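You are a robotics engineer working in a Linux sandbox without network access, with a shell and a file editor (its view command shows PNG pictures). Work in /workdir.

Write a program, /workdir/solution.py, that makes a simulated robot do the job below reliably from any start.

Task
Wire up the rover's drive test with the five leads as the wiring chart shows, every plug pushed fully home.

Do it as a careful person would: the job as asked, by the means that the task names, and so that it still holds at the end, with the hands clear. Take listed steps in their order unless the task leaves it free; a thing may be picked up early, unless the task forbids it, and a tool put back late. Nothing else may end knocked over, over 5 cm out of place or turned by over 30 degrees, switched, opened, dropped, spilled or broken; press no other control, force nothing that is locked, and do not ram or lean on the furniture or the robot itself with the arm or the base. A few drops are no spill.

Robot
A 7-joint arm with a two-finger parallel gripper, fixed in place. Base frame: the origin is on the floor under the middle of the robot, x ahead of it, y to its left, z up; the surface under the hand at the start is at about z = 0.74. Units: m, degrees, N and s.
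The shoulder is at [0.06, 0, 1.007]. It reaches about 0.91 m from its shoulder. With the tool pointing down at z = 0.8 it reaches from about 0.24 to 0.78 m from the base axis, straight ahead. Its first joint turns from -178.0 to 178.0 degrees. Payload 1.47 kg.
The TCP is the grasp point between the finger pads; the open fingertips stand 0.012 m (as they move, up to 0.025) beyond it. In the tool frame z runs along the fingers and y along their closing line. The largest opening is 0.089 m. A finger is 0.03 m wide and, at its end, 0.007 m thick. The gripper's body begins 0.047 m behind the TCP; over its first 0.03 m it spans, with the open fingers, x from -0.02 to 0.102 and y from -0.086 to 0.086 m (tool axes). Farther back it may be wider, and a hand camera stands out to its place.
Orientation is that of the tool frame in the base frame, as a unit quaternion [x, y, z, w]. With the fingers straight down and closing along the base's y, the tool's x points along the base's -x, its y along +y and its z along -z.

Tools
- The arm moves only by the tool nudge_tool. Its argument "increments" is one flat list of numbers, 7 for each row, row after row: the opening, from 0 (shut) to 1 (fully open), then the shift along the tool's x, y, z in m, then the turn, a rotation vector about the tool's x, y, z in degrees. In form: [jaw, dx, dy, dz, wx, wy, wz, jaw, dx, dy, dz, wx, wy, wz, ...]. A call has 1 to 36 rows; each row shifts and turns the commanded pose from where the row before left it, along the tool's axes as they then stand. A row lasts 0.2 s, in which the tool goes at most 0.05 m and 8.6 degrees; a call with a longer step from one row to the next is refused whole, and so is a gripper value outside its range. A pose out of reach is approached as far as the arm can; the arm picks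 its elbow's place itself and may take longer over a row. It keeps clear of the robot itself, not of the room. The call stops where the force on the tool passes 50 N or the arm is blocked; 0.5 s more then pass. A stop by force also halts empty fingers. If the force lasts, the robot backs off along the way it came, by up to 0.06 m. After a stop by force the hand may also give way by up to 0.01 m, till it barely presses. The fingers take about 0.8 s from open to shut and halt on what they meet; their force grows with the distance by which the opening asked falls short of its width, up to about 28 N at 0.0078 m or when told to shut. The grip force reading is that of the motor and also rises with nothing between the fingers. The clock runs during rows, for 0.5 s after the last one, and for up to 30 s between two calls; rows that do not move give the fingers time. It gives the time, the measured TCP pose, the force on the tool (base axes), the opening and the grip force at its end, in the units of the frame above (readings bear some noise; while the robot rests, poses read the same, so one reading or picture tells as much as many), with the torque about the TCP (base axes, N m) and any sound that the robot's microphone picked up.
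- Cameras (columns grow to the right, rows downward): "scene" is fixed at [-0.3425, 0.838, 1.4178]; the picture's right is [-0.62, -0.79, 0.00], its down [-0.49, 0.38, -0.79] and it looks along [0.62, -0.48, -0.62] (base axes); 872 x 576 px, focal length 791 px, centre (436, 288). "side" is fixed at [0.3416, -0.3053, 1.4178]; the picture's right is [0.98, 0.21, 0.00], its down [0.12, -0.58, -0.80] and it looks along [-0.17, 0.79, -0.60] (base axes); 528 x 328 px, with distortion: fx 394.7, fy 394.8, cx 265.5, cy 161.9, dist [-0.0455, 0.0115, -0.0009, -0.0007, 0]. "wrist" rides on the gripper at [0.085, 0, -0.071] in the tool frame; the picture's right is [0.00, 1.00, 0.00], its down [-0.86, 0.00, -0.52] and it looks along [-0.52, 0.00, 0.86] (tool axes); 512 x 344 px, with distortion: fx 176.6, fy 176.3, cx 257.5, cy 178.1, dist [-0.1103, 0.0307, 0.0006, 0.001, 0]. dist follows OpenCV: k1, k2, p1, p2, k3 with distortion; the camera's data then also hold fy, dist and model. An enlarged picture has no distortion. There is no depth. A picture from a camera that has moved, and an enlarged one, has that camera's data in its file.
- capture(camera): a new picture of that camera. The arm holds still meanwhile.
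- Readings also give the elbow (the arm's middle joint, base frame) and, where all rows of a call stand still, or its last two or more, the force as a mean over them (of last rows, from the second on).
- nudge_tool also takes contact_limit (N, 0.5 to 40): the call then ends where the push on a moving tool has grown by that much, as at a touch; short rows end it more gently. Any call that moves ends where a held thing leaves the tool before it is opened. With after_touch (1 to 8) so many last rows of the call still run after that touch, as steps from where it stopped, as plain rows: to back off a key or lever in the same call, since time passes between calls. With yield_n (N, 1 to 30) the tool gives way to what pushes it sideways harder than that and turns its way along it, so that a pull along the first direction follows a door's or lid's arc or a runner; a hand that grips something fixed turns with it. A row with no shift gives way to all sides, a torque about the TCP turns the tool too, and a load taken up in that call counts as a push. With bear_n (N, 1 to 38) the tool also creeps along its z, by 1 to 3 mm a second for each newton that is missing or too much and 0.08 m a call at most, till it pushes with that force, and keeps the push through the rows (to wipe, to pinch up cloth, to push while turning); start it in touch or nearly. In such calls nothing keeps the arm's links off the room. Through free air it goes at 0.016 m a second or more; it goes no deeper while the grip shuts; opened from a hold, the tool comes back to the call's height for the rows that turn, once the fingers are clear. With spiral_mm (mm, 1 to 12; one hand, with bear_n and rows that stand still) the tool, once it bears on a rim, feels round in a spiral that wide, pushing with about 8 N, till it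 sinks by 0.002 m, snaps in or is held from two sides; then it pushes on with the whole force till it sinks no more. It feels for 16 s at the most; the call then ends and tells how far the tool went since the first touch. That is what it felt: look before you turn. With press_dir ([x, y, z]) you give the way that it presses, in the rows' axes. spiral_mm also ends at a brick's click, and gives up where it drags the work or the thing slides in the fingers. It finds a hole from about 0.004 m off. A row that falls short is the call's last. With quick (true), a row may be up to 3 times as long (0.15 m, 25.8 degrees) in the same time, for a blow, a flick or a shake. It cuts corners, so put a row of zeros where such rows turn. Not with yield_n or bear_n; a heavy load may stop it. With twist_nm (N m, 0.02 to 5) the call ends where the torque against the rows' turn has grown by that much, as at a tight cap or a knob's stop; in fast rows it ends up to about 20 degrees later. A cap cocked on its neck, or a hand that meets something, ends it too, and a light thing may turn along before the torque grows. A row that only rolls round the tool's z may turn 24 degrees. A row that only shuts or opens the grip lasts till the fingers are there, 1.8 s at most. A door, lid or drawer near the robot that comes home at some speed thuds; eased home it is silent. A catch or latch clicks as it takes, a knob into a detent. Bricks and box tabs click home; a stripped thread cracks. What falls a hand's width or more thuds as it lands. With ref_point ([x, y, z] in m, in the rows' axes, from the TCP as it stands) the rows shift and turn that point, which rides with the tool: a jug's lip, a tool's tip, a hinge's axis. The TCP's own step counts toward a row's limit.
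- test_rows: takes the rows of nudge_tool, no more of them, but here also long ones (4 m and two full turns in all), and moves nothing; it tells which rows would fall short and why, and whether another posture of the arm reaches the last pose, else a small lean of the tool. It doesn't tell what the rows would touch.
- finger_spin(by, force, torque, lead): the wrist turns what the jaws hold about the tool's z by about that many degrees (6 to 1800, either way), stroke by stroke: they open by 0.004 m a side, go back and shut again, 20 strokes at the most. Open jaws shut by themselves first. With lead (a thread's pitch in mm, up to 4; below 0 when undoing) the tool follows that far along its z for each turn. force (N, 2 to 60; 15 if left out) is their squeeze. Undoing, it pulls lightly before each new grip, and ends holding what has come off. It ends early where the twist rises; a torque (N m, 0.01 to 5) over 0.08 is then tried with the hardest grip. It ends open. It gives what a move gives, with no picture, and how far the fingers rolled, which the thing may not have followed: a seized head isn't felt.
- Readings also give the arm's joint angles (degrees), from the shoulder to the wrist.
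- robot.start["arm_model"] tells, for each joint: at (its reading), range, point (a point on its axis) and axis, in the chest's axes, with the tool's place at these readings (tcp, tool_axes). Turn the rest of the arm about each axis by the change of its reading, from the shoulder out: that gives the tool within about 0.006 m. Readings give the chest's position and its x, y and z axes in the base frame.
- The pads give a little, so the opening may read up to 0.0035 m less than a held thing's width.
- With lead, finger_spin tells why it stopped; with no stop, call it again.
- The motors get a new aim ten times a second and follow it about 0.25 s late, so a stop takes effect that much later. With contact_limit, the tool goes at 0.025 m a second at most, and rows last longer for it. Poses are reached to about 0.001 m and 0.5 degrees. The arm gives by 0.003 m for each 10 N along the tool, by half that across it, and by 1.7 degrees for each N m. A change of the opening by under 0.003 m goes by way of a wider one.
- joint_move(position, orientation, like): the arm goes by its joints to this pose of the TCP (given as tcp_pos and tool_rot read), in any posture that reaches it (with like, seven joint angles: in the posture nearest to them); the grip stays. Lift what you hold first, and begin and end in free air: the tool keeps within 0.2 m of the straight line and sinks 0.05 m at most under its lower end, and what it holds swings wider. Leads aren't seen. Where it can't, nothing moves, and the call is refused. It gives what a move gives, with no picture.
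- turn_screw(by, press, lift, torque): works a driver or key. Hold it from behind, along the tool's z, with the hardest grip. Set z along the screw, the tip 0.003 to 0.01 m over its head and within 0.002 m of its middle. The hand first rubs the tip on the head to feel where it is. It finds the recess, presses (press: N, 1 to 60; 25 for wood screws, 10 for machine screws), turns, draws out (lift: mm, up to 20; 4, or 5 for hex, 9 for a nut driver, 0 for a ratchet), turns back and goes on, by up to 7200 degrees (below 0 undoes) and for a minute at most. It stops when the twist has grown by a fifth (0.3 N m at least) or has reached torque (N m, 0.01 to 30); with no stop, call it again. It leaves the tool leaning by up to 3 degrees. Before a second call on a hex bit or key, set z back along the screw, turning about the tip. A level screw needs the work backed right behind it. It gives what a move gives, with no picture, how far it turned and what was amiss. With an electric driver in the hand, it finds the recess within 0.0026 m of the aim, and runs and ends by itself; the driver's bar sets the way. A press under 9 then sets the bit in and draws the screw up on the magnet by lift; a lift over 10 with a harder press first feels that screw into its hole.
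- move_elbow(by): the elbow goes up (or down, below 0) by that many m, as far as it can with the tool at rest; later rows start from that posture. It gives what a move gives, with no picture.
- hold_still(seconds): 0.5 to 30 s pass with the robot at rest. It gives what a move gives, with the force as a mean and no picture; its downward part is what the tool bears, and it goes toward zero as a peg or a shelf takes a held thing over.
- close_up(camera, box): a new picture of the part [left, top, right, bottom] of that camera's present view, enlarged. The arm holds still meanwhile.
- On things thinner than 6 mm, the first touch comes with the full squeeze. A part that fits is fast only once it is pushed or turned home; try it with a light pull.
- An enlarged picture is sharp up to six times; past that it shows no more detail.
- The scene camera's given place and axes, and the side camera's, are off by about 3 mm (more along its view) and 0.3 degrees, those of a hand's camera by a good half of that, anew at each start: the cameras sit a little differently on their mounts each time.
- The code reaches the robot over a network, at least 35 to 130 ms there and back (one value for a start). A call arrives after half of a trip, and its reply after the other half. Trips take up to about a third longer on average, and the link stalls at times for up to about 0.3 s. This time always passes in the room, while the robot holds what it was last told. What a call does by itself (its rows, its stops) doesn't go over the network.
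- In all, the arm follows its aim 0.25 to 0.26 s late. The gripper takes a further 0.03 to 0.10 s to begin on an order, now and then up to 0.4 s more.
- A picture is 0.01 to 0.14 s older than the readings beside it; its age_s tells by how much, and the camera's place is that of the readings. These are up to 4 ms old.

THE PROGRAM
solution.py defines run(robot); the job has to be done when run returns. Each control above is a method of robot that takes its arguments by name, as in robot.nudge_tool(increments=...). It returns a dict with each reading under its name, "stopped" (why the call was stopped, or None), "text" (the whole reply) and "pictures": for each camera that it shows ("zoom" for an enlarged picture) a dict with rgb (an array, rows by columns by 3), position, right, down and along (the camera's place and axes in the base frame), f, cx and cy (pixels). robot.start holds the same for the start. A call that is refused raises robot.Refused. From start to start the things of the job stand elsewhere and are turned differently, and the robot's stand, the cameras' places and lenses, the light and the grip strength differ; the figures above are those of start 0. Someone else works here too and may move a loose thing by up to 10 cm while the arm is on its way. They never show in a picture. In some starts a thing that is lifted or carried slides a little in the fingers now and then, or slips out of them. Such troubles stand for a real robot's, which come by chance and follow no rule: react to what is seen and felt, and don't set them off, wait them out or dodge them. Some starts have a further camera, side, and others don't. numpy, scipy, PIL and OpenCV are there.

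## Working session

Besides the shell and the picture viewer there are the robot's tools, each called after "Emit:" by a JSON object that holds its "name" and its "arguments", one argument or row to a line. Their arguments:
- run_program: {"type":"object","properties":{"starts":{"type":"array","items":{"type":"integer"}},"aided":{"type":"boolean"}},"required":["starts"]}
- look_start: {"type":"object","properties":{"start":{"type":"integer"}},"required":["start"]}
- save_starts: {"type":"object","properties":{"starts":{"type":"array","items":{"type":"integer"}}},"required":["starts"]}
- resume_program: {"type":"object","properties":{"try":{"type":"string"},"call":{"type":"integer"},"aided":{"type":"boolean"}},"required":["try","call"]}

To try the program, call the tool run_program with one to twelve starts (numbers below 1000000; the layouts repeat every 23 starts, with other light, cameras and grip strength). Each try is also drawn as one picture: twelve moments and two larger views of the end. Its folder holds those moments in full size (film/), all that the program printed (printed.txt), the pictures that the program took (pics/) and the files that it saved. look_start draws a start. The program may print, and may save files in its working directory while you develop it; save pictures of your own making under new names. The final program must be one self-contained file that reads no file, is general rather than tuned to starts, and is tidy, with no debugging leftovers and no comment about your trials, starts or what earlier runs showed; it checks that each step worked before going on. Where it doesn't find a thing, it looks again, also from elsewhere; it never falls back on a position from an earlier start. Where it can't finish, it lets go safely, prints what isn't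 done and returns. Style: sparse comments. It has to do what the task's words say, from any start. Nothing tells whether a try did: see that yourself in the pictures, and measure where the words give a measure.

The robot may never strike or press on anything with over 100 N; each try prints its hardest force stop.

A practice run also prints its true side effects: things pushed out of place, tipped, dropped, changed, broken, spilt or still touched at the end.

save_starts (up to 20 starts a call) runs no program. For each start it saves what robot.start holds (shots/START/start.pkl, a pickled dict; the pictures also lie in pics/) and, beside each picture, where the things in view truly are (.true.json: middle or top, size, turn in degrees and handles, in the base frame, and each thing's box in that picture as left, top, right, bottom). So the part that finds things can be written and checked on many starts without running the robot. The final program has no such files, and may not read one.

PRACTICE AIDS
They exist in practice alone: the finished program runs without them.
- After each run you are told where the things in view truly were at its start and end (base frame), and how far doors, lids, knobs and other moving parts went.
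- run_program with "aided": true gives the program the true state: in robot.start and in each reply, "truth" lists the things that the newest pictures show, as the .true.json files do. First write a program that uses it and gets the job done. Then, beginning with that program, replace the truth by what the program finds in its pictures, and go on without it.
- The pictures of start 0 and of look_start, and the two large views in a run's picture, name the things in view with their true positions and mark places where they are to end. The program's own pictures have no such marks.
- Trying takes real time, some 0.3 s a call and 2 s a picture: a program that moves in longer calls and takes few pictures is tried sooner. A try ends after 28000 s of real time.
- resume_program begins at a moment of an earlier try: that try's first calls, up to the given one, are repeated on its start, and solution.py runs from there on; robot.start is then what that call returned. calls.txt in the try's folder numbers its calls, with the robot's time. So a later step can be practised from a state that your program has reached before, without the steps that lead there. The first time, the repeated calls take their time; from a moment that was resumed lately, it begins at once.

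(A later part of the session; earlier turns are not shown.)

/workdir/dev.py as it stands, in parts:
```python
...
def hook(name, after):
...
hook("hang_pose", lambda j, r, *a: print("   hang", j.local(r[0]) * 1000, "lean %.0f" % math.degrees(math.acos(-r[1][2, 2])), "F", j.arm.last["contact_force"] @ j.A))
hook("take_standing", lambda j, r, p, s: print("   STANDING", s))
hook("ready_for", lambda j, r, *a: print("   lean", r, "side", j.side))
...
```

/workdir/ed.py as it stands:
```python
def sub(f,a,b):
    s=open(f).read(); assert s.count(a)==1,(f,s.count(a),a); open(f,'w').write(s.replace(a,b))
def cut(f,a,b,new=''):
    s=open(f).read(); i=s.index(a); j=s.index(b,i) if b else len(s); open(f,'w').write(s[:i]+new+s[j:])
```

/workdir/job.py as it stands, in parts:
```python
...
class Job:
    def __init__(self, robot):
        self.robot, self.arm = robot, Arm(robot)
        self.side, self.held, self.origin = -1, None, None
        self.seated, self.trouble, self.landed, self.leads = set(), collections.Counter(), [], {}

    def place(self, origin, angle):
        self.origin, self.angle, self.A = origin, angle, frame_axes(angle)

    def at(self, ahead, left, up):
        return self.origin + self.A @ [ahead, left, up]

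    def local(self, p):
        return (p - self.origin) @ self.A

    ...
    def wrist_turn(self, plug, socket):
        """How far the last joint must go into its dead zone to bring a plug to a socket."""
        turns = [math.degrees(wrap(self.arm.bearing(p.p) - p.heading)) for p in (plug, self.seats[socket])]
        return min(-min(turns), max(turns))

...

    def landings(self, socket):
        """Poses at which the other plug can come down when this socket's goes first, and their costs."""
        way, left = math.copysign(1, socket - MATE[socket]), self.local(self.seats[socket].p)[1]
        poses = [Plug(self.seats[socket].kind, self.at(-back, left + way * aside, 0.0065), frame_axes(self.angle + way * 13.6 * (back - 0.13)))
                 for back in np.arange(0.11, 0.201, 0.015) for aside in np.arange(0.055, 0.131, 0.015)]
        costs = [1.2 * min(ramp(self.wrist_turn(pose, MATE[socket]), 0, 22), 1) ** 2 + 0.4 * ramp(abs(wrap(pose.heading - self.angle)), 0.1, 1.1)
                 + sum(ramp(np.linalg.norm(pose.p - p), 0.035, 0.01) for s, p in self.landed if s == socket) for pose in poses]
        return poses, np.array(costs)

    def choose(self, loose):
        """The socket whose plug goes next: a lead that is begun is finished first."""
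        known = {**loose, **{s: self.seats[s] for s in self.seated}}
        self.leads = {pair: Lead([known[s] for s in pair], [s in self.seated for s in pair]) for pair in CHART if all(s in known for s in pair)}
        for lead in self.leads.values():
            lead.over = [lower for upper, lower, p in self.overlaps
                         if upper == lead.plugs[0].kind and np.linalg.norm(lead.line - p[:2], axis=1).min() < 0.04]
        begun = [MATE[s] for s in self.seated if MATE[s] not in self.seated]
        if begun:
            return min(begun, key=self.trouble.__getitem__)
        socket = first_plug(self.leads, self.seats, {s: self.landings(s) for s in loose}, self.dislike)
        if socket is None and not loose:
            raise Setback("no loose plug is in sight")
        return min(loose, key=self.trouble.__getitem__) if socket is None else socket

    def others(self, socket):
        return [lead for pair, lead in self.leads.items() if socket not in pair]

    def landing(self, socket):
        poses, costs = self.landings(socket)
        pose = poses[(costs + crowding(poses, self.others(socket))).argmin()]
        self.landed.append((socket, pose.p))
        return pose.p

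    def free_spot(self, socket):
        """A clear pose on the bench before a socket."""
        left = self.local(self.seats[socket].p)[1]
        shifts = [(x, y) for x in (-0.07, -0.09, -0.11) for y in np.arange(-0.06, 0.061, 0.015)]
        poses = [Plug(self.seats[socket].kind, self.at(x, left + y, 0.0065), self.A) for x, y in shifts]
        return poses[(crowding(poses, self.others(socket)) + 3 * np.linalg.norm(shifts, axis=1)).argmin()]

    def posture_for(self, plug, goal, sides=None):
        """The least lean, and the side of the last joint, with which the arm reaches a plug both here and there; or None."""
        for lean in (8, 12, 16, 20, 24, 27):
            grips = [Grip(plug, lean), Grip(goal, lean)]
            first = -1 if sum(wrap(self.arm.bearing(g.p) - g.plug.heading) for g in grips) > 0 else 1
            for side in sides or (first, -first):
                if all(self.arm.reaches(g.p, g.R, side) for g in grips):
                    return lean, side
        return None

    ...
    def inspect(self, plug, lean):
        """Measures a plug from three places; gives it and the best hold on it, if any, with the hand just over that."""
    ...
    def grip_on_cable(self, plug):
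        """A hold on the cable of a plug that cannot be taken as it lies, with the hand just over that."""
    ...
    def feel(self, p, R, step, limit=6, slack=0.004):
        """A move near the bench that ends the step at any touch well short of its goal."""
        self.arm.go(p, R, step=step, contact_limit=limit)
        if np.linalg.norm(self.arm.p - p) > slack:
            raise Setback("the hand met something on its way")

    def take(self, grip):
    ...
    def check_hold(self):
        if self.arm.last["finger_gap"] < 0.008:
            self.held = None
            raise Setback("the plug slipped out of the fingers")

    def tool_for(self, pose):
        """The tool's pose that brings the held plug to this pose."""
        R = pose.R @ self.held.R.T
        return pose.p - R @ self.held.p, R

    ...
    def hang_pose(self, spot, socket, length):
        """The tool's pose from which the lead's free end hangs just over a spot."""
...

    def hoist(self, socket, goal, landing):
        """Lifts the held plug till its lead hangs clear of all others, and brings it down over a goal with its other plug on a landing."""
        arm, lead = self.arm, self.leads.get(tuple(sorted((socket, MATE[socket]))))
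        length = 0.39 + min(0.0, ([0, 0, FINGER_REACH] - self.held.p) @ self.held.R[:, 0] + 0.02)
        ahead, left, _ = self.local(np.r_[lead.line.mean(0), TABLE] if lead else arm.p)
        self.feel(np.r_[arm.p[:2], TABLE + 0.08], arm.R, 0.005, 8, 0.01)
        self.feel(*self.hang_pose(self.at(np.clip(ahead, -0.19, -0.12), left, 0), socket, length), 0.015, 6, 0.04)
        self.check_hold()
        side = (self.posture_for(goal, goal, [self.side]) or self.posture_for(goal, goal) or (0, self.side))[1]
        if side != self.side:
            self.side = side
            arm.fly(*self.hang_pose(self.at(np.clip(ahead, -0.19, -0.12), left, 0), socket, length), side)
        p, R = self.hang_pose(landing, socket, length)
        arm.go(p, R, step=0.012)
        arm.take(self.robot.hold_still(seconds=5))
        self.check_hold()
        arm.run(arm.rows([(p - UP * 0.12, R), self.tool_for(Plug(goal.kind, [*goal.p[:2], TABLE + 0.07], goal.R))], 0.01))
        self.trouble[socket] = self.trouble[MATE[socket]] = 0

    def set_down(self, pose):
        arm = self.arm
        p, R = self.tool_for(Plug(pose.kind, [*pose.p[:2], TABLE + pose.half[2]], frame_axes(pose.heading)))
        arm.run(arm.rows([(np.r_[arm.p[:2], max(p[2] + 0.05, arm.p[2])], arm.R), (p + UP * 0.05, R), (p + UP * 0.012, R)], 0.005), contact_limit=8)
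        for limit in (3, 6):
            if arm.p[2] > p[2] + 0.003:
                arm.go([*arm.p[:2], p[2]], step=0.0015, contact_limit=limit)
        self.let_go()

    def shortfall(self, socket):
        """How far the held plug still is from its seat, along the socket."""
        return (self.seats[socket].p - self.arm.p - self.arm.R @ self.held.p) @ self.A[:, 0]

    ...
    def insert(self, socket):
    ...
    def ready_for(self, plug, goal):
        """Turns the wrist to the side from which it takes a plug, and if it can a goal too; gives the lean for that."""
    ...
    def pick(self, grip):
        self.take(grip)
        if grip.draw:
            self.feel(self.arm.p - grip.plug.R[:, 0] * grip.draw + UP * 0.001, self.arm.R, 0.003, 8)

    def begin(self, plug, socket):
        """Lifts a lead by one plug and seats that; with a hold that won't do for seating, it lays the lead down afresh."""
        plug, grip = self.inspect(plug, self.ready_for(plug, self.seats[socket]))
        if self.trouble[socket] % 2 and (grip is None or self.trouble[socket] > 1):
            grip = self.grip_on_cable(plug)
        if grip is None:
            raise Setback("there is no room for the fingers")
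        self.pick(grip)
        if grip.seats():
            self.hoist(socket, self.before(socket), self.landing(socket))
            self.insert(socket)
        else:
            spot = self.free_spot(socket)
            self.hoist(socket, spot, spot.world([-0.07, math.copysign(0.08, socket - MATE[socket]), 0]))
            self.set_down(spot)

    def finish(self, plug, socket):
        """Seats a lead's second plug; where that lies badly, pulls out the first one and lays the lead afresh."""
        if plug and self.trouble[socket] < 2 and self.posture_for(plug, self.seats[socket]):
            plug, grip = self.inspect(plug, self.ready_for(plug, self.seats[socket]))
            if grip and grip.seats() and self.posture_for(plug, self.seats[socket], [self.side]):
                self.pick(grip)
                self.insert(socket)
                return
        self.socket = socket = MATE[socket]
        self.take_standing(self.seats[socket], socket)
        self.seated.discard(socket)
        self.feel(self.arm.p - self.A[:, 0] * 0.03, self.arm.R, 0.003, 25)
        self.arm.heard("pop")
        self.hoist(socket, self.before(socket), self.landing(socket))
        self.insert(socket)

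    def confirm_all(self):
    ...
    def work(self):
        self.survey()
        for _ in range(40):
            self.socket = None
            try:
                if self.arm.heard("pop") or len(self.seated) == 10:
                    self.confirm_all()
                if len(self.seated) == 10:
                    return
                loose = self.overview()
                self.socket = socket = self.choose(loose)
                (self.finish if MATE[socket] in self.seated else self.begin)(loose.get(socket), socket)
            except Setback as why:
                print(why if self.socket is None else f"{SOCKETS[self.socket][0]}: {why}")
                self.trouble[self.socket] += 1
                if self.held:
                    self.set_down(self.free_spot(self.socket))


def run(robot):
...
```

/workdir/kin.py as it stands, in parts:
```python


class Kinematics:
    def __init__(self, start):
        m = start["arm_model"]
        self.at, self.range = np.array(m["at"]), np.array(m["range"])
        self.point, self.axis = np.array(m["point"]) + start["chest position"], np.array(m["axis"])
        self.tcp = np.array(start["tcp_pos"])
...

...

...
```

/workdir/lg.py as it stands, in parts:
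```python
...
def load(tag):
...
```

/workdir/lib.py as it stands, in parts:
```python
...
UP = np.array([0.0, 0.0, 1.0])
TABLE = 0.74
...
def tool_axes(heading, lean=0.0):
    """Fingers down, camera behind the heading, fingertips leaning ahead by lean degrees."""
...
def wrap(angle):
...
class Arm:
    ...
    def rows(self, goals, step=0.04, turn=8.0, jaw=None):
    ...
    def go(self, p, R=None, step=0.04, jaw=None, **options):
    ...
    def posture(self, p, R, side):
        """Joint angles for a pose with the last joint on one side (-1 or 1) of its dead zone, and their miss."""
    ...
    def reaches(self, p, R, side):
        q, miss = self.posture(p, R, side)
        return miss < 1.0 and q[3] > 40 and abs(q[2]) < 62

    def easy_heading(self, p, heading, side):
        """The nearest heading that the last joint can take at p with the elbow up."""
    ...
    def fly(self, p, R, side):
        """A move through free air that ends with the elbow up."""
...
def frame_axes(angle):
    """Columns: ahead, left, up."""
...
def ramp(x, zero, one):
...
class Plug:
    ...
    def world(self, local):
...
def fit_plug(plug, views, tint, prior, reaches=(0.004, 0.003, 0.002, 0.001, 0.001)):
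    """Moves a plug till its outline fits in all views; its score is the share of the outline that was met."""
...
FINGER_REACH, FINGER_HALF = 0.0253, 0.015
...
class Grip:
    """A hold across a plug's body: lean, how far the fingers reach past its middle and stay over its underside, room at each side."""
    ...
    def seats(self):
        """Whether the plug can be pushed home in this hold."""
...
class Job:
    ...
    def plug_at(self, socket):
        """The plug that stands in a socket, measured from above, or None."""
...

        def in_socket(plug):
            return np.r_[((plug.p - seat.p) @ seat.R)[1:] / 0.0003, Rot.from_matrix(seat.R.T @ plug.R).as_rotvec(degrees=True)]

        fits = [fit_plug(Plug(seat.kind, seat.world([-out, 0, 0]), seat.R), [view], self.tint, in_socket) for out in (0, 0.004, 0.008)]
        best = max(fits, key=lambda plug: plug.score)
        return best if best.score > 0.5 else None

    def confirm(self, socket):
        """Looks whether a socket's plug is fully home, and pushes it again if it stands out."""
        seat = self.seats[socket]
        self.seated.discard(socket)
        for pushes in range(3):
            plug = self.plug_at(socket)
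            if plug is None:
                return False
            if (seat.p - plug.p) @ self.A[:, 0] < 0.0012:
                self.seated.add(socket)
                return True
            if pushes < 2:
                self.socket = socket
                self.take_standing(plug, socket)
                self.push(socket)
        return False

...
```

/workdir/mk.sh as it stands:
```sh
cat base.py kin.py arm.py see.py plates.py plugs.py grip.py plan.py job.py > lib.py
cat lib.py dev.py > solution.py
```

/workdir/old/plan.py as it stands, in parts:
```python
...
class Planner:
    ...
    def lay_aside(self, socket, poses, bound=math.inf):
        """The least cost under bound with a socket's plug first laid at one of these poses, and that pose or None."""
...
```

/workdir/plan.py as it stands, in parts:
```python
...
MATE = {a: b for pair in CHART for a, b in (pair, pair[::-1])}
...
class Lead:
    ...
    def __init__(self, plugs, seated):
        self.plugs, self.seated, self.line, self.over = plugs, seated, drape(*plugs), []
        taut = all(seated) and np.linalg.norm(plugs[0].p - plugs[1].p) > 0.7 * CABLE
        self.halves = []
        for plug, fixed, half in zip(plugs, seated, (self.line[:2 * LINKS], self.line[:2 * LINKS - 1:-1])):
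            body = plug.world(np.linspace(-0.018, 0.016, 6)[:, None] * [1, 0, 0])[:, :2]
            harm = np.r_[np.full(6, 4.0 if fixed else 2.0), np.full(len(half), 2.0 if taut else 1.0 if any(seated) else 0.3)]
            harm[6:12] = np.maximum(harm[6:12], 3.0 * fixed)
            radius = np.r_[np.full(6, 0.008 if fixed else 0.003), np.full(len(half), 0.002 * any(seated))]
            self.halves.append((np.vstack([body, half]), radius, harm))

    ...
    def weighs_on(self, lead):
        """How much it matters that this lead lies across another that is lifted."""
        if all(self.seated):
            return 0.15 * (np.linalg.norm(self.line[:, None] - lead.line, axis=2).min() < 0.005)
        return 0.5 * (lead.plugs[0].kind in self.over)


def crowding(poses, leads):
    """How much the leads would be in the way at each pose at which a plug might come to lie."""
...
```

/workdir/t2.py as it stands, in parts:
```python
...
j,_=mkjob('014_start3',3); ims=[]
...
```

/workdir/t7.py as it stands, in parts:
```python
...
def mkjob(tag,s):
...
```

```bash
cd /workdir && python3 - <<'E'
from ed import *
cut('job.py','    def landings(self, socket):','    def choose(self','''    def landings(self, socket):
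        """Where the other plug may be let down when this socket's goes first: the poses that it then takes, their costs and the aims."""
        seat, way = self.seats[socket], math.copysign(1, socket - MATE[socket])
        left, poses, aims = self.local(seat.p)[1], [], []
        for back, aside in itertools.product(np.arange(0.11, 0.201, 0.015), np.arange(0.06, 0.121, 0.015)):
            heading = self.angle + way * (0.82 + 5.2 * (back - 0.144) + 3.9 * (aside - 0.086))
            poses.append(Plug(seat.kind, self.at(-back, left + way * aside, 0.0065), frame_axes(heading)))
            aims.append(self.at(0.004 - back, left + way * (1.5 * aside - 0.039), 0))
        costs = [1.2 * ramp(self.wrist_turn(pose, MATE[socket]), 0, 22) ** 2 + 0.3 * ramp(abs(wrap(pose.heading - self.angle)), 0.5, 1.3)
                 + sum(ramp(np.linalg.norm(aim - p), 0.035, 0.01) for s, p in self.landed if s == socket) for pose, aim in zip(poses, aims)]
        return poses, np.array(costs), aims

''')
cut('job.py','    def landing(self, socket):','    def posture_for','''    def landing(self, socket):
        poses, costs, aims = self.landings(socket)
        aim = aims[(costs + crowding(poses, self.others(socket))).argmin()]
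        self.landed.append((socket, aim))
        return aim

    def free_spot(self, socket, near):
        """A clear pose on the bench for a socket's plug, near a place."""
        poses = [Plug(self.seats[socket].kind, self.at(x, self.local(near)[1] + y, 0.0065), self.A)
                 for x in np.arange(-0.17, -0.06, 0.02) for y in np.arange(-0.06, 0.061, 0.015)]
        return poses[(crowding(poses, self.others(socket)) + [5 * np.linalg.norm((pose.p - near)[:2]) for pose in poses]).argmin()]

''')
cut('job.py','    def hoist(self','    def set_down','''    def way_up(self, socket):
        """The spot over which the held plug's lead is lifted. One that lies under another is first drawn ahead, nose up."""
        arm, lead = self.arm, self.leads.get(tuple(sorted((socket, MATE[socket]))))
        if lead and not any(other.weighs_on(lead) for other in self.others(socket)):
            self.feel(np.r_[arm.p[:2], TABLE + 0.08], arm.R, 0.005, 8, 0.01)
            ahead, left, _ = self.local(np.r_[lead.line.mean(0), TABLE])
            return self.at(np.clip(ahead, -0.19, -0.12), left, 0)
        heading = math.atan2(-arm.R[0, 1], arm.R[1, 1])
        ahead, left, _ = self.local(arm.p + frame_axes(heading)[:, 0] * 0.07)
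        p = self.at(min(ahead, -0.065), left, 0.115)
        lean = next((lean for lean in (35, 25) if arm.reaches(p, tool_axes(heading, lean), self.side)), 15)
        self.feel(arm.p + UP * 0.015, arm.R, 0.005, 8, 0.01)
        self.feel(p, tool_axes(heading, lean), 0.005, 6, 0.03)
        return self.at(np.clip(ahead, -0.16, -0.065) - 0.04, left, 0)

    def hoist(self, socket, goal, landing):
        """Lifts the held plug till its lead hangs clear of all others, and brings it down over a goal with its other plug on a landing."""
        arm = self.arm
        length = 0.39 + min(0.0, ([0, 0, FINGER_REACH] - self.held.p) @ self.held.R[:, 0] + 0.02)
        spot = self.way_up(socket)
        self.feel(*self.hang_pose(spot, socket, length), 0.015, 6, 0.04)
        self.check_hold()
        side = (self.posture_for(goal, goal, [self.side]) or self.posture_for(goal, goal) or (0, self.side))[1]
        if side != self.side:
            self.side = side
            arm.fly(*self.hang_pose(spot, socket, length), side)
        p, R = self.hang_pose(landing, socket, length)
        arm.go(p, R, step=0.012)
        arm.take(self.robot.hold_still(seconds=5))
        self.check_hold()
        arm.run(arm.rows([(p - UP * 0.12, R), self.tool_for(Plug(goal.kind, [*goal.p[:2], TABLE + 0.07], goal.R))], 0.01))
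        self.trouble[socket] = self.trouble[MATE[socket]] = 0

''')
sub('job.py','''            spot = self.free_spot(socket)
            self.hoist''','''            spot = self.free_spot(socket, self.seats[socket].world([-0.06, 0, 0]))
            self.hoist''')
sub('job.py','self.set_down(self.free_spot(self.socket))','self.set_down(self.free_spot(self.socket, self.arm.p))')
cut('job.py','    def finish(self','        self.socket = socket = MATE[socket]','''    def finish(self, plug, socket):
        """Seats a lead's second plug. Where that lies badly, the first is pulled out and the lead laid afresh, or else this one is shifted."""
        seat, shift = self.seats[socket], self.relaid[socket] % 2
        if plug and self.trouble[socket] < 2 and (shift or self.posture_for(plug, seat)):
            plug, grip = self.inspect(plug, self.ready_for(plug, seat))
            if grip and grip.seats() and self.posture_for(plug, seat, [self.side]):
                self.pick(grip)
                self.insert(socket)
                return
            if shift:
                self.relaid[socket] += 1
                self.pick(grip or self.grip_on_cable(plug))
                self.lay_aside(socket, plug.world([0.03, 0, 0]))
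                return
        self.relaid[socket] += 1
''')
sub('job.py','''    def shortfall(self''','''    def lay_aside(self, socket, near):
        """Carries the held plug to a clear place, turned toward the units as far as the wrist goes, and lets go."""
        spot = self.free_spot(socket, near)
        spot = Plug(spot.kind, spot.p, frame_axes(self.arm.easy_heading(spot.p, self.angle, self.side)))
        self.set_down(spot)

    def shortfall(self''')
sub('job.py','self.set_down(self.free_spot(self.socket, self.arm.p))','self.lay_aside(self.socket, self.arm.p)')
sub('job.py','self.seated, self.trouble, self.landed, self.leads = set(), collections.Counter(), [], {}','''self.seated, self.landed, self.leads = set(), [], {}
        self.trouble, self.relaid = collections.Counter(), collections.Counter()''')
sub('plan.py','''        taut = all''','''        stubs = [plug.world(np.arange(-0.025, 0.02, 0.005)[:, None] * [1, 0, 0])[:, :2] for plug in plugs]
        self.course = np.vstack([self.line, *stubs])
        taut = all''')
sub('plan.py','return 0.15 * (np.linalg.norm(self.line[:, None] - lead.line, axis=2).min() < 0.005)','return 0.25 * (np.linalg.norm(self.line[:, None] - lead.course, axis=2).min() < 0.008)')
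sub('dev.py','hook("take_standing"','hook("way_up", lambda j, r, s: print("   way_up", j.local(r) * 1000, "at", j.local(j.arm.p) * 1000, "F", j.arm.last["contact_force"] @ j.A))\nhook("take_standing"')
E
cat t2.py t7.py; python3 res.py 020_start17 409
```

```text
from t7 import *
import time
LEFTS=np.array([293,202,154,72,26,-20,-66,-146,-192,-238,-322,-412])*.001
j,_=mkjob('014_start3',3); ims=[]
for s,(o,P) in enumerate(pickle.load(open('lay.pkl','rb'))):
    j.arm=Arm(types.SimpleNamespace(start=pickle.load(open(f'shots/{s}/start.pkl','rb'))))
    j.place(o,math.radians(45)); j.seated=set(); j.trouble=collections.Counter(); j.landed=[]; j.overlaps=[]
    j.seats=[Plug(k,j.at(-.014,l,.032),j.A) for (_,k),l in zip(SOCKETS,LEFTS)]
    loose=j.assign([Plug(*p,.8) for p in P])
    t=time.time(); log=[]
    while loose:
        sock=j.choose(loose); oth=j.others(sock)
        h=sum(l.hinders(loose[sock]) for l in oth)+j.dislike(loose[sock],sock)
        poses,costs=j.landings(sock); cr=crowding(poses,oth); i=(costs+cr).argmin(); pose=poses[i]
        ok=j.posture_for(pose,j.seats[MATE[sock]]); flip=j.posture_for(loose[sock],j.seats[sock]) is None
        j.side=j.posture_for(j.before(sock),j.before(sock))[1]; p,R=j.hang_pose(pose.p,sock,.39)
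        log.append(f"{sock}({h:.1f},{cr[i]:.1f},{costs[i]:.1f})"+('' if ok else 'X')+('f' if flip else '')+('' if j.arm.reaches(p,R,j.side) else 'U')+('' if abs(R[2,2]+.866)<.01 else 'L%.0f'%math.degrees(math.acos(-R[2,2]))))
        for x in (sock,MATE[sock]): j.seated.add(x); loose.pop(x)
    print(s,' '.join(log),'%.1fs'%(time.time()-t),flush=True)
from lg import *
import types
def mkjob(tag,s):
    j,V=load(tag); d=pickle.load(open(f'shots/{s%23}/start.pkl','rb'))
    j.arm=Arm(types.SimpleNamespace(start=d)); j.side=-1; return j,V
if __name__=='__main__':
  j,V=mkjob('013_start3',3)
  print(j.local(j.arm.kin.point[0]), j.arm.kin.range)
  for p in (Plug('motor',j.at(-.069,.11,.0065),frame_axes(j.angle+math.radians(11))),j.seats[0]):
    for lean in (8,16,24):
        g=Grip(p,lean); print(lean,'d %.0f r %.2f'%(math.degrees(wrap(j.arm.bearing(g.p)-p.heading)),np.linalg.norm(g.p[:2]-[.06,0])),[j.arm.posture(g.p,g.R,s) for s in (-1,1)])
  for r in (.35,.45,.55,.65,.72):
    for lean in (8,16,24):
      p=np.array([.06+r,0,.775])
      print(r,lean,[d for d in range(-60,30,2) if j.arm.reaches(p,tool_axes(math.radians(-d),lean),-1)][:1])
seated [0, 1, 3, 4, 5, 8, 9, 11] 020_start17
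```

Emit:
{"name": "resume_program", "arguments": {
  "try": "020_start17",
  "call": 409,
  "aided": true
}}

```text
start 17: the program ran to its end; ended at 887 s after 121 calls; force stops 0; side effects: none; picture: runs/021_start17/film.png
truly, at the start (base frame, m): yellow motor lead middle [0.17, 0.363, 0.743]; yellow motor plug middle [0.16, 0.474, 0.746], turned -18.0 degrees; yellow motor plug middle [0.246, 0.447, 0.747], turned -19.0 degrees; red power lead middle [0.252, 0.439, 0.743]; red power plug middle [0.274, 0.549, 0.746], turned -35.0 degrees; red power plug middle [0.348, 0.497, 0.746], turned -35.0 degrees; white data lead middle [0.291, 0.311, 0.743]; white data plug middle [0.343, 0.409, 0.746], turned -52.0 degrees; white data plug middle [0.399, 0.339, 0.746], turned -52.0 degrees; blue network lead middle [0.418, 0.198, 0.743]; blue network plug middle [0.447, 0.308, 0.746], turned -38.0 degrees; blue network plug middle [0.518, 0.252, 0.746], turned -38.0 degrees; yellow motor lead middle [0.549, 0.054, 0.743]; yellow motor plug middle [0.55, 0.166, 0.746], turned -24.0 degrees; yellow motor plug middle [0.632, 0.129, 0.746], turned -24.0 degrees
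truly, at the end (base frame, m): yellow motor lead middle [0.215, 0.546, 0.755]; yellow motor plug middle [0.198, 0.687, 0.772], turned -45.0 degrees; yellow motor plug middle [0.354, 0.53, 0.772], turned -46.0 degrees; red power lead middle [0.258, 0.494, 0.756]; red power plug middle [0.263, 0.622, 0.772], turned -45.0 degrees; red power plug middle [0.387, 0.498, 0.772], turned -45.0 degrees; white data lead middle [0.414, 0.336, 0.755]; white data plug middle [0.42, 0.465, 0.772], turned -45.0 degrees; white data plug middle [0.541, 0.343, 0.772], turned -45.0 degrees; blue network lead middle [0.568, 0.182, 0.755]; blue network plug middle [0.575, 0.312, 0.772], turned -45.0 degrees; blue network plug middle [0.698, 0.189, 0.772], turned -46.0 degrees; yellow motor lead middle [0.488, 0.286, 0.761]; yellow motor plug middle [0.452, 0.433, 0.772], turned -45.0 degrees; yellow motor plug middle [0.634, 0.252, 0.772], turned -45.0 degrees; wiring chart middle [0.53, 0.674, 0.873], turned -53.0 degrees
All ten plugs are home.
```

```bash
cd /workdir && cut -c1-180 runs/021_start17/dev.txt | head -32; sh mk.sh; python3 t2.py
```

```text
#415 t702 over 6:(-133,-323,19,0.77) 10:(-101,-407,19,0.63)
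 -> 10 RIGHT motor
   lean 8 side 1
   insp #424 motor [-101.6 -406.5    6.5] y21 p0 r0 s0.93 true-est [-0.3  0.  -0.5] yaw 0 tilt 90 z [0.74, 0.753] gap 27.0 off [0. 0. 0.] SWEEP [  0. -12.   0.] DRAW 18
   closed #430 gap 17.1 [  2.7 106.  118. ]
   landing [-196.  -270.6    0. ]
   way_up [-105. -392.    0.] at [ -66.5 -390.3  115.1] F [ 0.   0.6 -0.3]
   hang [ -65. -402.  450.] lean 30 F [ 0.   0.6 -0.3]
   hang [-156.  -280.6  450. ] lean 30 F [-0.6 -0.1  0.5]
   hoisted #438 side 1 gap 16.8 F [ 0.3 -0.8  0.8]
   hand #447 gap 16.8 F [0.2 0.2 0.3] q [ 18.1 102.1 163.9] true-est [ 0.4  0.1 -0.3] yaw -0 tilt 90 z [0.766, 0.779]
   short #447 [-13.9   0.5   0.3] F [0.2 0.2 0.3]
    #448 nudge_tool stopped in row 22: the force on the tool changed by as much  snap [-0.9, -0.4, -1.4]
   seat 10 #456 [-0.1  0.1 -0. ] s1.00 true-est [0.6 0.5 0. ] yaw -0 tilt 90 z [0.765, 0.779]
#461 t790 over 6:(-185,-238,67,0.80)
 -> 6 CONTROLLER B
   lean 8 side 1
   insp #470 motor [-184.4 -238.4    6.5] y65 p0 r0 s1.00 true-est [ 0.4 -0.4 -0.5] yaw -0 tilt 90 z [0.74, 0.753] gap 27.0 off [0. 0. 0.]  
   closed #478 gap 17.4 [  3.9 135.8  79.1]
   hand #488 gap 17.4 F [-0.4 -1.  -0.3] q [-22.3 114.2 170. ] true-est [0.2 0.4 0.4] yaw 1 tilt 90 z [0.765, 0.778]
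   short #488 [-13.7   0.   -0.4] F [-0.4 -1.  -0.3]
    #489 nudge_tool stopped in row 21: the force on the tool changed by as much  snap [0.7, -0.4, 0.0]
   seat 6 #497 [0.3 0.5 0. ] s1.00 true-est [-0.1  1.2  0. ] yaw -0 tilt 90 z [0.765, 0.779]
   seat 11 #500 [ 0.1  0.4 -0. ] s1.00 true-est [-0.3  0.8  0. ] yaw -1 tilt 90 z [0.765, 0.779]
   seat 10 #503 [ 0.2  0.1 -0. ] s1.00 true-est [0.6 0.5 0. ] yaw -0 tilt 90 z [0.765, 0.779]
   seat 9 #506 [0. 0. 0.] s1.00 true-est [-0.2  0.6  0. ] yaw -0 tilt 89 z [0.765, 0.779]
   seat 8 #509 [-0.   0.2  0.1] s0.96 true-est [-0.3  0.6  0. ] yaw -0 tilt 90 z [0.765, 0.779]
   seat 6 #514 [ 0.2  0.2 -0. ] s1.00 true-est [-0.1  1.2  0. ] yaw -0 tilt 90 z [0.765, 0.779]
   seat 5 #517 [-0.3  0.1  0. ] s0.88 true-est [0.4 0.4 0. ] yaw -0 tilt 90 z [0.765, 0.779]
   seat 4 #520 [0.2 0.1 0. ] s1.00 true-est [-0.   1.1  0. ] yaw -0 tilt 89 z [0.765, 0.78]
   seat 3 #523 [-0.6  0.5  0. ] s1.00 true-est [-0.7  1.   0. ] yaw -1 tilt 90 z [0.765, 0.779]
   seat 1 #526 [0.1 0.  0. ] s1.00 true-est [0.  0.4 0. ] yaw -0 tilt 90 z [0.765, 0.779]Traceback (most recent call last):
  File "/workdir/t2.py", line 14, in <module>
    poses,costs=j.landings(sock); cr=crowding(poses,oth); i=(costs+cr).argmin(); pose=poses[i]
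    ^^^^^^^^^^^
ValueError: too many values to unpack (expected 2)
```

```bash
cd /workdir && sed -i 's/poses,costs=j.landings(sock)/poses,costs,aims=j.landings(sock)/; s/j.hang_pose(pose.p,sock,.39)/j.hang_pose(aims[i],sock,.39)/' t2.py && python3 t2.py; cat > x1.py <<'E'

_ch = Job.choose
def ch(j, loose):
    r = _ch(j, loose)
    return 6 if len(j.seated) == 8 else r
Job.choose = ch
Job.confirm_all = lambda j: None
E
python3 res.py 020_start17 409 x1.py
```

```text
0 1(0.0,0.0,0.0) 0(0.0,0.0,0.1) 10(0.0,0.0,0.4) 11(0.0,0.0,0.0) 5(0.0,0.0,0.1) 1.4s
1 1(0.0,0.0,0.0) 10(0.0,0.0,0.0) 0(0.0,0.0,0.1) 9(0.1,0.0,0.2) 5(0.0,0.0,0.9) 1.3s
2 11(0.0,0.0,0.1) 5(0.0,0.0,0.1) 1(0.0,0.0,0.0) 0(0.0,0.0,0.1) 10(0.0,0.0,0.2) 1.5s
3 11(0.0,0.1,0.3) 8(0.0,0.0,0.6) 1(0.0,0.0,0.0) 0(0.0,0.0,0.1)L40 6(0.0,0.0,0.6) 1.9s
4 11(0.1,0.0,0.0) 5(0.0,0.0,0.1) 1(0.0,0.0,0.0) 0(0.0,0.0,0.1) 10(0.3,0.0,0.3) 1.5s
5 8(0.0,0.0,0.0) 10(0.0,0.0,0.0) 1(0.0,0.0,0.0) 0(0.0,0.0,0.1) 11(0.1,0.0,0.0) 1.2s
6 1(0.0,0.0,0.0) 8(0.0,0.0,0.1) 10(0.0,0.2,0.2) 0(0.0,0.0,0.1) 11(0.0,0.0,0.0) 1.1s
7 1(0.0,0.0,0.1) 11(0.0,0.0,0.2) 8(0.0,0.0,0.0) 0(0.0,0.0,0.1) 6(0.0,0.0,1.5) 1.8s
8 1(0.0,0.0,0.0) 11(0.0,0.2,0.3) 8(0.0,0.0,0.0) 0(0.0,0.0,0.1) 10(0.0,0.0,0.2) 1.1s
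9 6(0.0,0.2,0.4) 11(0.0,0.0,0.0) 5(0.0,0.0,0.1) 4(0.0,0.0,0.0) 0(0.0,0.0,0.1)L40 1.9s
10 0(0.0,0.0,0.0) 11(0.0,0.0,0.0) 5(0.0,0.0,0.1) 1(0.0,0.0,0.2) 10(0.8,0.0,0.3) 1.3s
11 10(0.0,0.0,0.0) 11(0.0,0.0,0.0) 8(0.0,0.0,0.2) 1(0.0,0.0,0.0) 0(0.0,0.0,0.1) 1.2s
12 10(0.0,0.0,0.0) 11(0.6,0.0,0.0) 5(0.0,0.0,0.3) 1(0.0,0.0,0.0) 0(0.0,0.0,0.1) 1.3s
13 0(0.0,0.0,0.0) 1(0.1,0.0,0.2) 8(0.0,0.0,0.0) 10(0.6,0.0,0.0) 11(0.0,0.0,0.0) 1.0s
14 0(0.0,0.0,0.0) 10(0.0,0.0,0.0) 9(0.0,0.0,0.5) 8(0.0,0.0,0.3) 1(0.0,0.0,0.2) 1.0s
15 1(0.0,0.0,0.0) 0(0.0,0.0,0.1) 11(0.0,0.0,0.3) 8(0.0,0.0,0.2) 10(0.4,0.0,0.3) 0.9s
16 1(0.0,0.0,0.0) 11(0.0,0.0,0.2) 8(0.0,0.0,0.0) 0(0.4,0.0,0.1) 10(0.7,0.0,0.2) 1.1s
17 1(0.0,0.1,0.0) 11(0.0,0.1,0.3) 8(0.0,0.0,0.1) 0(0.0,0.0,0.1) 10(1.0,0.0,0.2) 0.9s
18 1(0.0,0.0,0.0) 9(0.0,0.0,0.0) 8(0.0,0.0,0.0) 0(0.0,0.0,0.1) 10(0.2,0.0,0.2) 0.9s
19 1(0.0,0.0,0.0) 11(0.0,0.0,0.1) 8(0.0,0.0,0.0) 0(0.0,0.0,0.1) 10(0.0,0.0,0.2) 0.9s
20 4(0.0,0.0,0.0) 11(0.0,0.0,0.2) 5(0.0,0.0,0.0) 0(0.0,0.0,0.1)L40 6(0.1,0.0,0.6) 1.6s
21 1(0.0,0.0,0.0) 0(0.0,0.0,0.1) 8(0.0,0.0,0.2) 10(0.0,0.0,0.0) 11(0.0,0.0,0.0) 1.1s
22 11(0.0,0.3,0.2) 5(0.0,0.0,0.0) 1(0.0,0.0,0.0) 0(0.0,0.0,0.1)L40 10(0.0,0.0,0.4) 1.8s
seated [0, 1, 3, 4, 5, 8, 9, 11] 020_start17
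```

Emit:
{"name": "resume_program", "arguments": {
  "try": "020_start17",
  "call": 409,
  "aided": true
}}

```text
start 17: the program ran to its end; ended at 985 s after 167 calls; force stops 0; side effects: none; picture: runs/022_start17/film.png
truly, at the start (base frame, m): yellow motor lead middle [0.17, 0.363, 0.743]; yellow motor plug middle [0.16, 0.474, 0.746], turned -18.0 degrees; yellow motor plug middle [0.246, 0.447, 0.747], turned -19.0 degrees; red power lead middle [0.252, 0.439, 0.743]; red power plug middle [0.274, 0.549, 0.746], turned -35.0 degrees; red power plug middle [0.348, 0.497, 0.746], turned -35.0 degrees; white data lead middle [0.291, 0.311, 0.743]; white data plug middle [0.343, 0.409, 0.746], turned -52.0 degrees; white data plug middle [0.399, 0.339, 0.746], turned -52.0 degrees; blue network lead middle [0.418, 0.198, 0.743]; blue network plug middle [0.447, 0.308, 0.746], turned -38.0 degrees; blue network plug middle [0.518, 0.252, 0.746], turned -38.0 degrees; yellow motor lead middle [0.549, 0.054, 0.743]; yellow motor plug middle [0.55, 0.166, 0.746], turned -24.0 degrees; yellow motor plug middle [0.632, 0.129, 0.746], turned -24.0 degrees
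truly, at the end (base frame, m): yellow motor lead middle [0.215, 0.546, 0.755]; yellow motor plug middle [0.198, 0.687, 0.772], turned -45.0 degrees; yellow motor plug middle [0.354, 0.53, 0.772], turned -46.0 degrees; red power lead middle [0.258, 0.494, 0.756]; red power plug middle [0.263, 0.622, 0.772], turned -45.0 degrees; red power plug middle [0.387, 0.498, 0.772], turned -45.0 degrees; white data lead middle [0.414, 0.337, 0.755]; white data plug middle [0.42, 0.465, 0.772], turned -45.0 degrees; white data plug middle [0.541, 0.343, 0.772], turned -45.0 degrees; blue network lead middle [0.568, 0.182, 0.756]; blue network plug middle [0.575, 0.312, 0.772], turned -45.0 degrees; blue network plug middle [0.698, 0.189, 0.772], turned -45.0 degrees; yellow motor lead middle [0.487, 0.286, 0.761]; yellow motor plug middle [0.453, 0.433, 0.772], turned -45.0 degrees; yellow motor plug middle [0.633, 0.252, 0.772], turned -46.0 degrees; wiring chart middle [0.53, 0.674, 0.873], turned -53.0 degrees
RIGHT motor: the hand met something on its way
RIGHT motor: the hand met something on its way
All ten plugs are home.
```

```bash
cd /workdir && cut -c1-180 runs/022_start17/dev.txt | head -24; sh mk.sh
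```

```text
#415 t702 over 6:(-133,-323,19,0.77) 10:(-101,-407,19,0.64)
 -> 10 RIGHT motor
   lean 8 side 1
   insp #424 motor [-133.7 -322.3    6.5] y20 p0 r0 s1.00 true-est [-0.  -0.1 -0.5] yaw 1 tilt 90 z [0.74, 0.753] gap 27.0 off [0. 0. 0.]  
   closed #432 gap 17.0 [  2.7 124.1 120.9]
   landing [-196. -184.    0.]
   way_up [-115.  -301.5    0. ] at [ -74.2 -299.6  115.4] F [-0.1  0.   0.1]
   hang [ -75.  -291.5  450. ] lean 30 F [-0.1  0.   0.1]
   hang [-156.2 -173.2  450. ] lean 30 F [ 0.4 -0.7 -0.5]
   hoisted #439 side 1 gap 17.1 F [ 0.6 -1.4 -0.8]
   hand #448 gap 17.1 F [ 0.1  0.2 -0.1] q [114.7 110.3 143.7] true-est [0.5 0.6 0.2] yaw -0 tilt 90 z [0.764, 0.778]
   short #448 [-14.7   0.6  -1.2] F [ 0.1  0.2 -0.1]
    #449 nudge_tool stopped in row 20: the force on the tool changed by as much  snap [-0.9, -1.4, 0.0]
   seat 6 #457 [0.2 0.4 0. ] s1.00 true-est [-0.1  1.2  0. ] yaw -0 tilt 89 z [0.765, 0.779]
#462 t790 over 10:(-199,-183,-77,0.84)
 -> 10 RIGHT motor
   lean 8 side 1
   insp #471 motor [-199.2 -181.     6.5] y-73 p-0 r0 s0.92 true-est [ 0.1  0.5 -0.5] yaw -1 tilt 90 z [0.74, 0.753] gap 27.0 off [0. 0. 0.]  
RIGHT motor: the hand met something on its way
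#478 t811 over 10:(-199,-183,-77,0.85)
 -> 10 RIGHT motor
   lean 8 side 1
   insp #487 motor [-200.3 -178.8    6.5] y-73 p-0 r0 s0.85 true-est [ 2.5  0.9 -0.5] yaw -1 tilt 90 z [0.74, 0.753] gap 27.0 off [0. 0. 0.]  
RIGHT motor: the hand met something on its way
```

```bash
cd /workdir && grep -h "hand #\|closed" runs/02[0-2]*/dev.txt | grep -o "\(hand\|closed\) #[0-9]*\|q \[[^]]*\]\|[0-9] \[[^]]*\]$" | paste - - | awk '{gsub(/[\[\]]/," "); if ($4>35||$4<-35) print}'; sed -n 24,45p runs/022_start17/dev.txt | cut -c1-150; sed -n '60,68p' runs/022_start17/calls.txt | cut -c1-400; python3 - <<'E'
from t7 import *
j,V=mkjob('022_start17',17)
print(j.local(j.arm.kin.point[0]))
p=Plug('motor',j.at(-.199,-.181,.0065),frame_axes(j.angle+math.radians(-73)))
g=Grip(p,8); print(g.p,np.linalg.norm(g.p[:2]),np.linalg.norm(g.p[:2]-[.06,0]),[j.arm.posture(g.p,g.R,s) for s in (-1,1)],j.arm.kin.range)
for s in range(23):
    o=pickle.load(open('lay.pkl','rb'))[s][0]; print(s,((np.array([.06,0,0])-o)@frame_axes(math.pi/4))[:2]*1000,end='; ')
E
```

```text
closed #240	2  -70.  129.5 140.3 
hand #252	q  -60.8 107.5 133.2 
closed #216	9  -40.5 113.1 163.8 
hand #231	q  -42.   54.3 123.9 
hand #354	q    44.6   94.5 -175.1 
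hand #287	q  -41.6  91.6 174.8 
closed #498	8    41.3  109.6 -159.2 
hand #561	q  -37.1  95.3 172.  
hand #604	q    35.8   95.9 -172.7 
closed #138	1  117.9 151.7 143.  
hand #497	q    43.   106.8 -171.9 
hand #448	q  114.7 110.3 143.7 
closed #555	2  -61.9 129.  159.1 
hand #565	q  -52.3  98.4 124.8 
RIGHT motor: the hand met something on its way
#494 t832 over 10:(-199,-183,-77,0.84)
 -> 10 RIGHT motor
   lean 8 side -1
   closed #506 gap 16.7 [  27.3  110.2 -160.2]
   STANDING 6
    #507 nudge_tool None pop [0.5, 0.4, -0.5]
   landing [-106.  -116.5    0. ]
   way_up [-105.   -65.4    0. ] at [-66.3 -64.  113.6] F [ 0.1 -0.6 -1.6]
   hang [-63.8 -63.1 450. ] lean 30 F [ 0.1 -0.6 -1.6]
   hang [ -64.8 -118.5  450. ] lean 30 F [-0.1  0.   0.1]
   hoisted #514 side -1 gap 16.7 F [ 0.8 -0.4  0.1]
   hand #522 gap 16.7 F [-0.5 -0.5 -0.3] q [  17.2  114.4 -166.2] true-est [-0.1  0.2  0.1] yaw 0 tilt 90 z [0.766, 0.779]
   short #522 [-14.1  -0.4  -0.1] F [-0.5 -0.5 -0.3]
    #523 nudge_tool stopped in row 22: the force on the tool changed by as much  snap [-2.6, -0.6, 0.1]
   seat 6 #531 [ 0.1 -0.1  0. ] s1.00 true-est [0.6 0.5 0. ] yaw -0 tilt 90 z [0.765, 0.779]
#536 t915 over 10:(-112,-117,-21,0.87)
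 -> 10 RIGHT motor
   lean 8 side 1
   insp #547 motor [-112.2 -116.9    6.5] y-21 p0 r0 s1.00 true-est [-0.5  0.8  0.5] yaw 1 tilt 89 z [0.74, 0.754] gap 27.0 off [0. 0. 0.]  
   closed #555 gap 17.2 [-61.9 129.  159.1]
   hand #565 gap 16.8 F [-0.9  0.4 -0.1] q [-52.3  98.4 124.8] true-est [0.2 0.  0.2] yaw 0 tilt 88 z [0.765, 0.78]
60 109.9 s nudge_tool
61 110.7 s nudge_tool
62 112.5 s nudge_tool
63 113.4 s nudge_tool
64 114.2 s nudge_tool
65 115.0 s nudge_tool
66 115.8 s nudge_tool
67 116.9 s hold_still
68 117.0 s close_up
[-0.6 -0.1  0.3]
[0.4 0.2 0.8] 0.45579009534338677 0.4045360213660394 [(array([  38.8,    9.4,   -4. ,  145.3,  -17.1,   22.5, -101.5]), np.float64(0.021644314411115775)), (array([ 71.1,  15.7, -20.8, 146.9,  89.9,  -5.3, 167. ]), np.float64(31.777219929222884))] [[-175.  175.]
 [-116.  118.]
 [-175.  175.]
 [  -3.  181.]
 [-175.  175.]
 [ -95.  178.]
 [-175.  175.]]
0 [-567.1 -188.1]; 1 [-595.4    1.4]; 2 [-654.8 -117.4]; 3 [-640.6 -185.3]; 4 [-594.  -138.6]; 5 [-594.   -45.3]; 6 [-589.7    7.1]; 7 [-640.6  -49.5]; 8 [-544.5  -24. ]; 9 [-640.6 -199.4]; 10 [-596.8 -144.2]; 11 [-592.6  -43.8]; 12 [-594.   -90.5]; 13 [-598.2  -46.7]; 14 [-591.1  -93.3]; 15 [-639.2 -124.5]; 16 [-674.6  -15.6]; 17 [-595.4  -94.8]; 18 [-620.8   -4.2]; 19 [-644.9    8.5]; 20 [-643.5 -199.4]; 21 [-643.5  -77.8]; 22 [-646.3 -171.1]; 
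```

```bash
cd /workdir && python3 - <<'E'
from t7 import *
j,V=mkjob('022_start17',17)
p=Plug('motor',j.at(-.199,-.183,.0065),frame_axes(j.angle+math.radians(-77)))
g=Grip(p,8); print([j.arm.posture(g.p,g.R,s) for s in (-1,1)])
for r in (.33,.4,.45,.55,.65,.72):
  for lean in (8,20):
    p=np.array([.06+r,0,.775]); out=[]
    for d in (0,-10,-20,-30,-45):
        q,m=j.arm.posture(p,tool_axes(math.radians(-d),lean),-1); out.append('%d:%s%s'%(d,q[[2,4,5]].round(0),'' if m<1 else 'x'))
    print(r,lean,*out)
E
```

```text
[(array([ 38.6,   9.7,  -3.9, 144.7, -17.1,  23.3, -97.7]), np.float64(0.02018834095490614)), (array([ 10.3,  35.3,  39.5, 114.9, 135. , -43.9, 111.1]), np.float64(0.05246912599462354))]
0.33 8 0:[-48. -18.  13.] -10:[-75. -34.  15.] -20:[ 91. -57.  25.] -30:[ 89. -66.  34.] -45:[ 91. -90.  77.]x
0.33 20 0:[ 15. -18.  -9.] -10:[ -7. -69. -10.] -20:[ -22. -103.  -16.] -30:[ 81. -73.   7.] -45:[ 74. -90.   5.]x
0.4 8 0:[ 39. -18.  16.] -10:[ 60. -33.  19.] -20:[ 70. -48.  25.] -30:[ 77. -65.  38.] -45:[ 89. -90.  75.]x
0.4 20 0:[ -2. -17.  -5.] -10:[ 33. -34.  -4.] -20:[ 54. -51.   0.] -30:[ 68. -69.  13.] -45:[ 77. -90.  32.]x
0.45 8 0:[ 25. -18.  20.] -10:[ 46. -33.  23.] -20:[ 60. -48.  29.] -30:[ 73. -66.  44.] -45:[ 87. -90.  74.]x
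0.45 20 0:[  3. -16.  -1.] -10:[ 27. -33.   0.] -20:[ 47. -50.   5.] -30:[ 65. -69.  19.] -45:[ 76. -90.  39.]x
0.55 8 0:[ 19. -19.  29.] -10:[ 38. -35.  33.] -20:[ 56. -52.  42.] -30:[ 81. -81.  68.] -45:[ 83. -90.  70.]x
0.55 20 0:[  8. -17.   8.] -10:[ 26. -33.  10.] -20:[ 45. -51.  18.] -30:[ 70. -77.  40.] -45:[ 73. -90.  44.]x
0.65 8 0:[ 21. -22.  41.] -10:[ 41. -42.  47.] -20:[ 70. -71.  65.] -30:[ 85. -90.  76.]x -45:[ 76. -90.  65.]x
0.65 20 0:[ 11. -19.  19.] -10:[ 30. -37.  23.] -20:[ 54. -61.  36.] -30:[ 79. -89.  58.]x -45:[ 69. -90.  45.]x
0.72 8 0:[ 28. -30.  55.] -10:[ 63. -64.  68.] -20:[ 84. -89.  77.]x -30:[ 80. -90.  71.]x -45:[ 70. -90.  59.]x
0.72 20 0:[ 16. -22.  30.] -10:[ 39. -46.  37.] -20:[ 80. -88.  61.]x -30:[ 76. -90.  56.]x -45:[ 66. -90.  43.]x
```

```bash
cd /workdir && python3 - <<'E'
from ed import *
sub('arm.py','return miss < 1.0 and q[3] > 40 and abs(q[2]) < 62','return miss < 1.0 and q[3] > 40 and abs(q[2]) < 62 and abs(q[4]) < 58')
cut('job.py','        def in_socket(plug):','    def confirm(self','''        def in_socket(plug):
            out = max((seat.p - plug.p) @ seat.R[:, 0], 0)
            mouth = (plug.world([plug.half[0] + out, 0, 0]) - seat.p) @ seat.R
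            return np.r_[mouth[1:] / 0.0003, Rot.from_matrix(seat.R.T @ plug.R).as_rotvec(degrees=True) / (1 + 600 * out)]

        fits = []
        for out, yaw in ((0, 0), (0.004, 0), (0.008, 0), (0.005, 0.17), (0.005, -0.17)):
            R = frame_axes(self.angle + yaw)
            guess = Plug(seat.kind, seat.world([seat.half[0], 0, 0]) - R[:, 0] * (seat.half[0] + out), R)
            fits.append(fit_plug(guess, [view], self.tint, in_socket))
        best = max(fits, key=lambda plug: plug.score)
        return best if best.score > 0.5 else None

''')
E
sh mk.sh; grep -n "seat.*NONE" runs/01[2-9]*/dev.txt | cut -c1-170; cat > t12.py <<'E'
from lg import *
import lib,re
res=[]
for d in sorted(glob.glob('runs/015*')+glob.glob('runs/020*17')):
    L=[l for l in open(d+'/dev.txt') if re.match(r'   seat ',l)]
    j,V=load(os.path.basename(d))
    for l in L:
        s,n=int(l.split()[1]),int(l.split()[2][1:])
        j.look_down=lambda *a: V[n]
        p=j.plug_at(s); r=(((p.p-j.seats[s].p)@j.A)[0]*1000,p.score) if p else (99,0)
        if 'NONE' in l or abs(r[0])>.7 or r[1]<.8: print(d,l.strip()[:120],'=>',np.round(r,2),p and round(math.degrees(wrap(p.heading-j.angle))))
        else: res.append(r)
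print(len(res),np.percentile(res,[0,10,50,90,100],axis=0).T.round(2).tolist())
E
python3 t12.py
```

```text
runs/015_start17/dev.txt:119:   seat 10 #523 NONE true-est [-64.5  60.6 -26. ] yaw -10 tilt 90 z [0.74, 0.753]
runs/015_start17/dev.txt:121:   seat 6 #531 NONE true-est [-2.2 -3.   0. ] yaw 8 tilt 90 z [0.765, 0.779]
runs/015_start17/dev.txt:200:   seat 6 #847 NONE true-est [-0.8 -1.5  0. ] yaw 7 tilt 90 z [0.765, 0.779]
runs/015_start17 seat 10 #523 NONE true-est [-64.5  60.6 -26. ] yaw -10 tilt 90 z [0.74, 0.753] => [99  0] None
runs/015_start17 seat 6 #531 NONE true-est [-2.2 -3.   0. ] yaw 8 tilt 90 z [0.765, 0.779] => [-3.1  1. ] 8
runs/015_start17 seat 6 #847 NONE true-est [-0.8 -1.5  0. ] yaw 7 tilt 90 z [0.765, 0.779] => [-5.9  0.8] 8
runs/020_start17 seat 11 #1258 [-1.3  1.4 -0. ] s1.00 true-est [-1.7  2.2  0. ] yaw -3 tilt 91 z [0.765, 0.779] => [-1.4  1. ] -3
runs/020_start17 seat 9 #1286 [-1.  -0.5 -0. ] s1.00 true-est [-0.9 -0.1  0. ] yaw 2 tilt 91 z [0.765, 0.779] => [-1.1  1. ] 2
150 [[-0.46, -0.25, 0.01, 0.27, 0.54], [0.87, 0.96, 1.0, 1.0, 1.0]]
```

```bash
cd /workdir && grep -h -A1 "CABLE" runs/*/dev.txt | cut -c1-140 | head -20; grep -h "closed" runs/*/dev.txt | awk '$4<11' | head; grep -l "slipped\|left the tool\|leaves" runs/*/dev.txt runs/*/printed.txt; grep -h "^    #" runs/*/dev.txt | sed 's/#[0-9]* //; s/row [0-9]*/row N/; s/\[.*//' | sort | uniq -c | sort -rn | head -20
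```

```text
   CABLE #268 motor [-126.8 -404.8    6.5] y-43 p0 r0 s0.00 -0.026999999999999996
   FREE motor [ -70.  -284.8    6.5] y-7 p0 r0 s0.00
--
   CABLE #375 motor [ -94.8 -328.     6.5] y18 p0 r0 s0.00 -0.072
   FREE motor [ -70.  -298.     6.5] y-4 p0 r0 s0.00
--
   CABLE #56 data [-124.2    1.5    6.5] y-19 p0 r0 s0.00 -0.026999999999999996
   FREE data [-135.   -88.5    6.5] y3 p0 r0 s0.00
--
   CABLE #309 data [-56.  -98.4   6.5] y-3 p0 r0 s0.00 -0.026999999999999996
   FREE data [-170.  -128.4    6.5] y3 p0 r0 s0.00
--
   CABLE #498 data [-163.7  -41.     6.5] y69 p0 r0 s0.00 -0.042
   FREE data [ -70.  -161.     6.5] y-5 p0 r0 s0.00
   closed #273 gap 3.2 [   0.5  114.6 -161.8]
   closed #383 gap 1.4 [  2.  128.7 132.1]
   closed #64 gap 2.4 [   1.7  136.  -126.6]
   closed #317 gap 3.6 [   2.2  116.  -161.9]
   closed #503 gap 3.0 [ -4.5 141.1  85.6]
runs/014_start4/dev.txt
runs/011_start2/printed.txt
    202     nudge_tool stopped in row N: the force on the tool changed by as much  snap 
     94     nudge_tool stopped in row N: the force on the tool changed by as much a None 
     37     nudge_tool stopped in row N: the force on the tool changed by as much  None 
     24     nudge_tool None pop 
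     23     nudge_tool stopped in row N: it sank and bears again, or is held from t snap 
      2     nudge_tool None thud 
      1     nudge_tool stopped in row N: it sank and bears again, or is held from t None 
      1     joint_move the held thing left the tool; the commanded pose is now the  thud 
      1     joint_move None thud 
```

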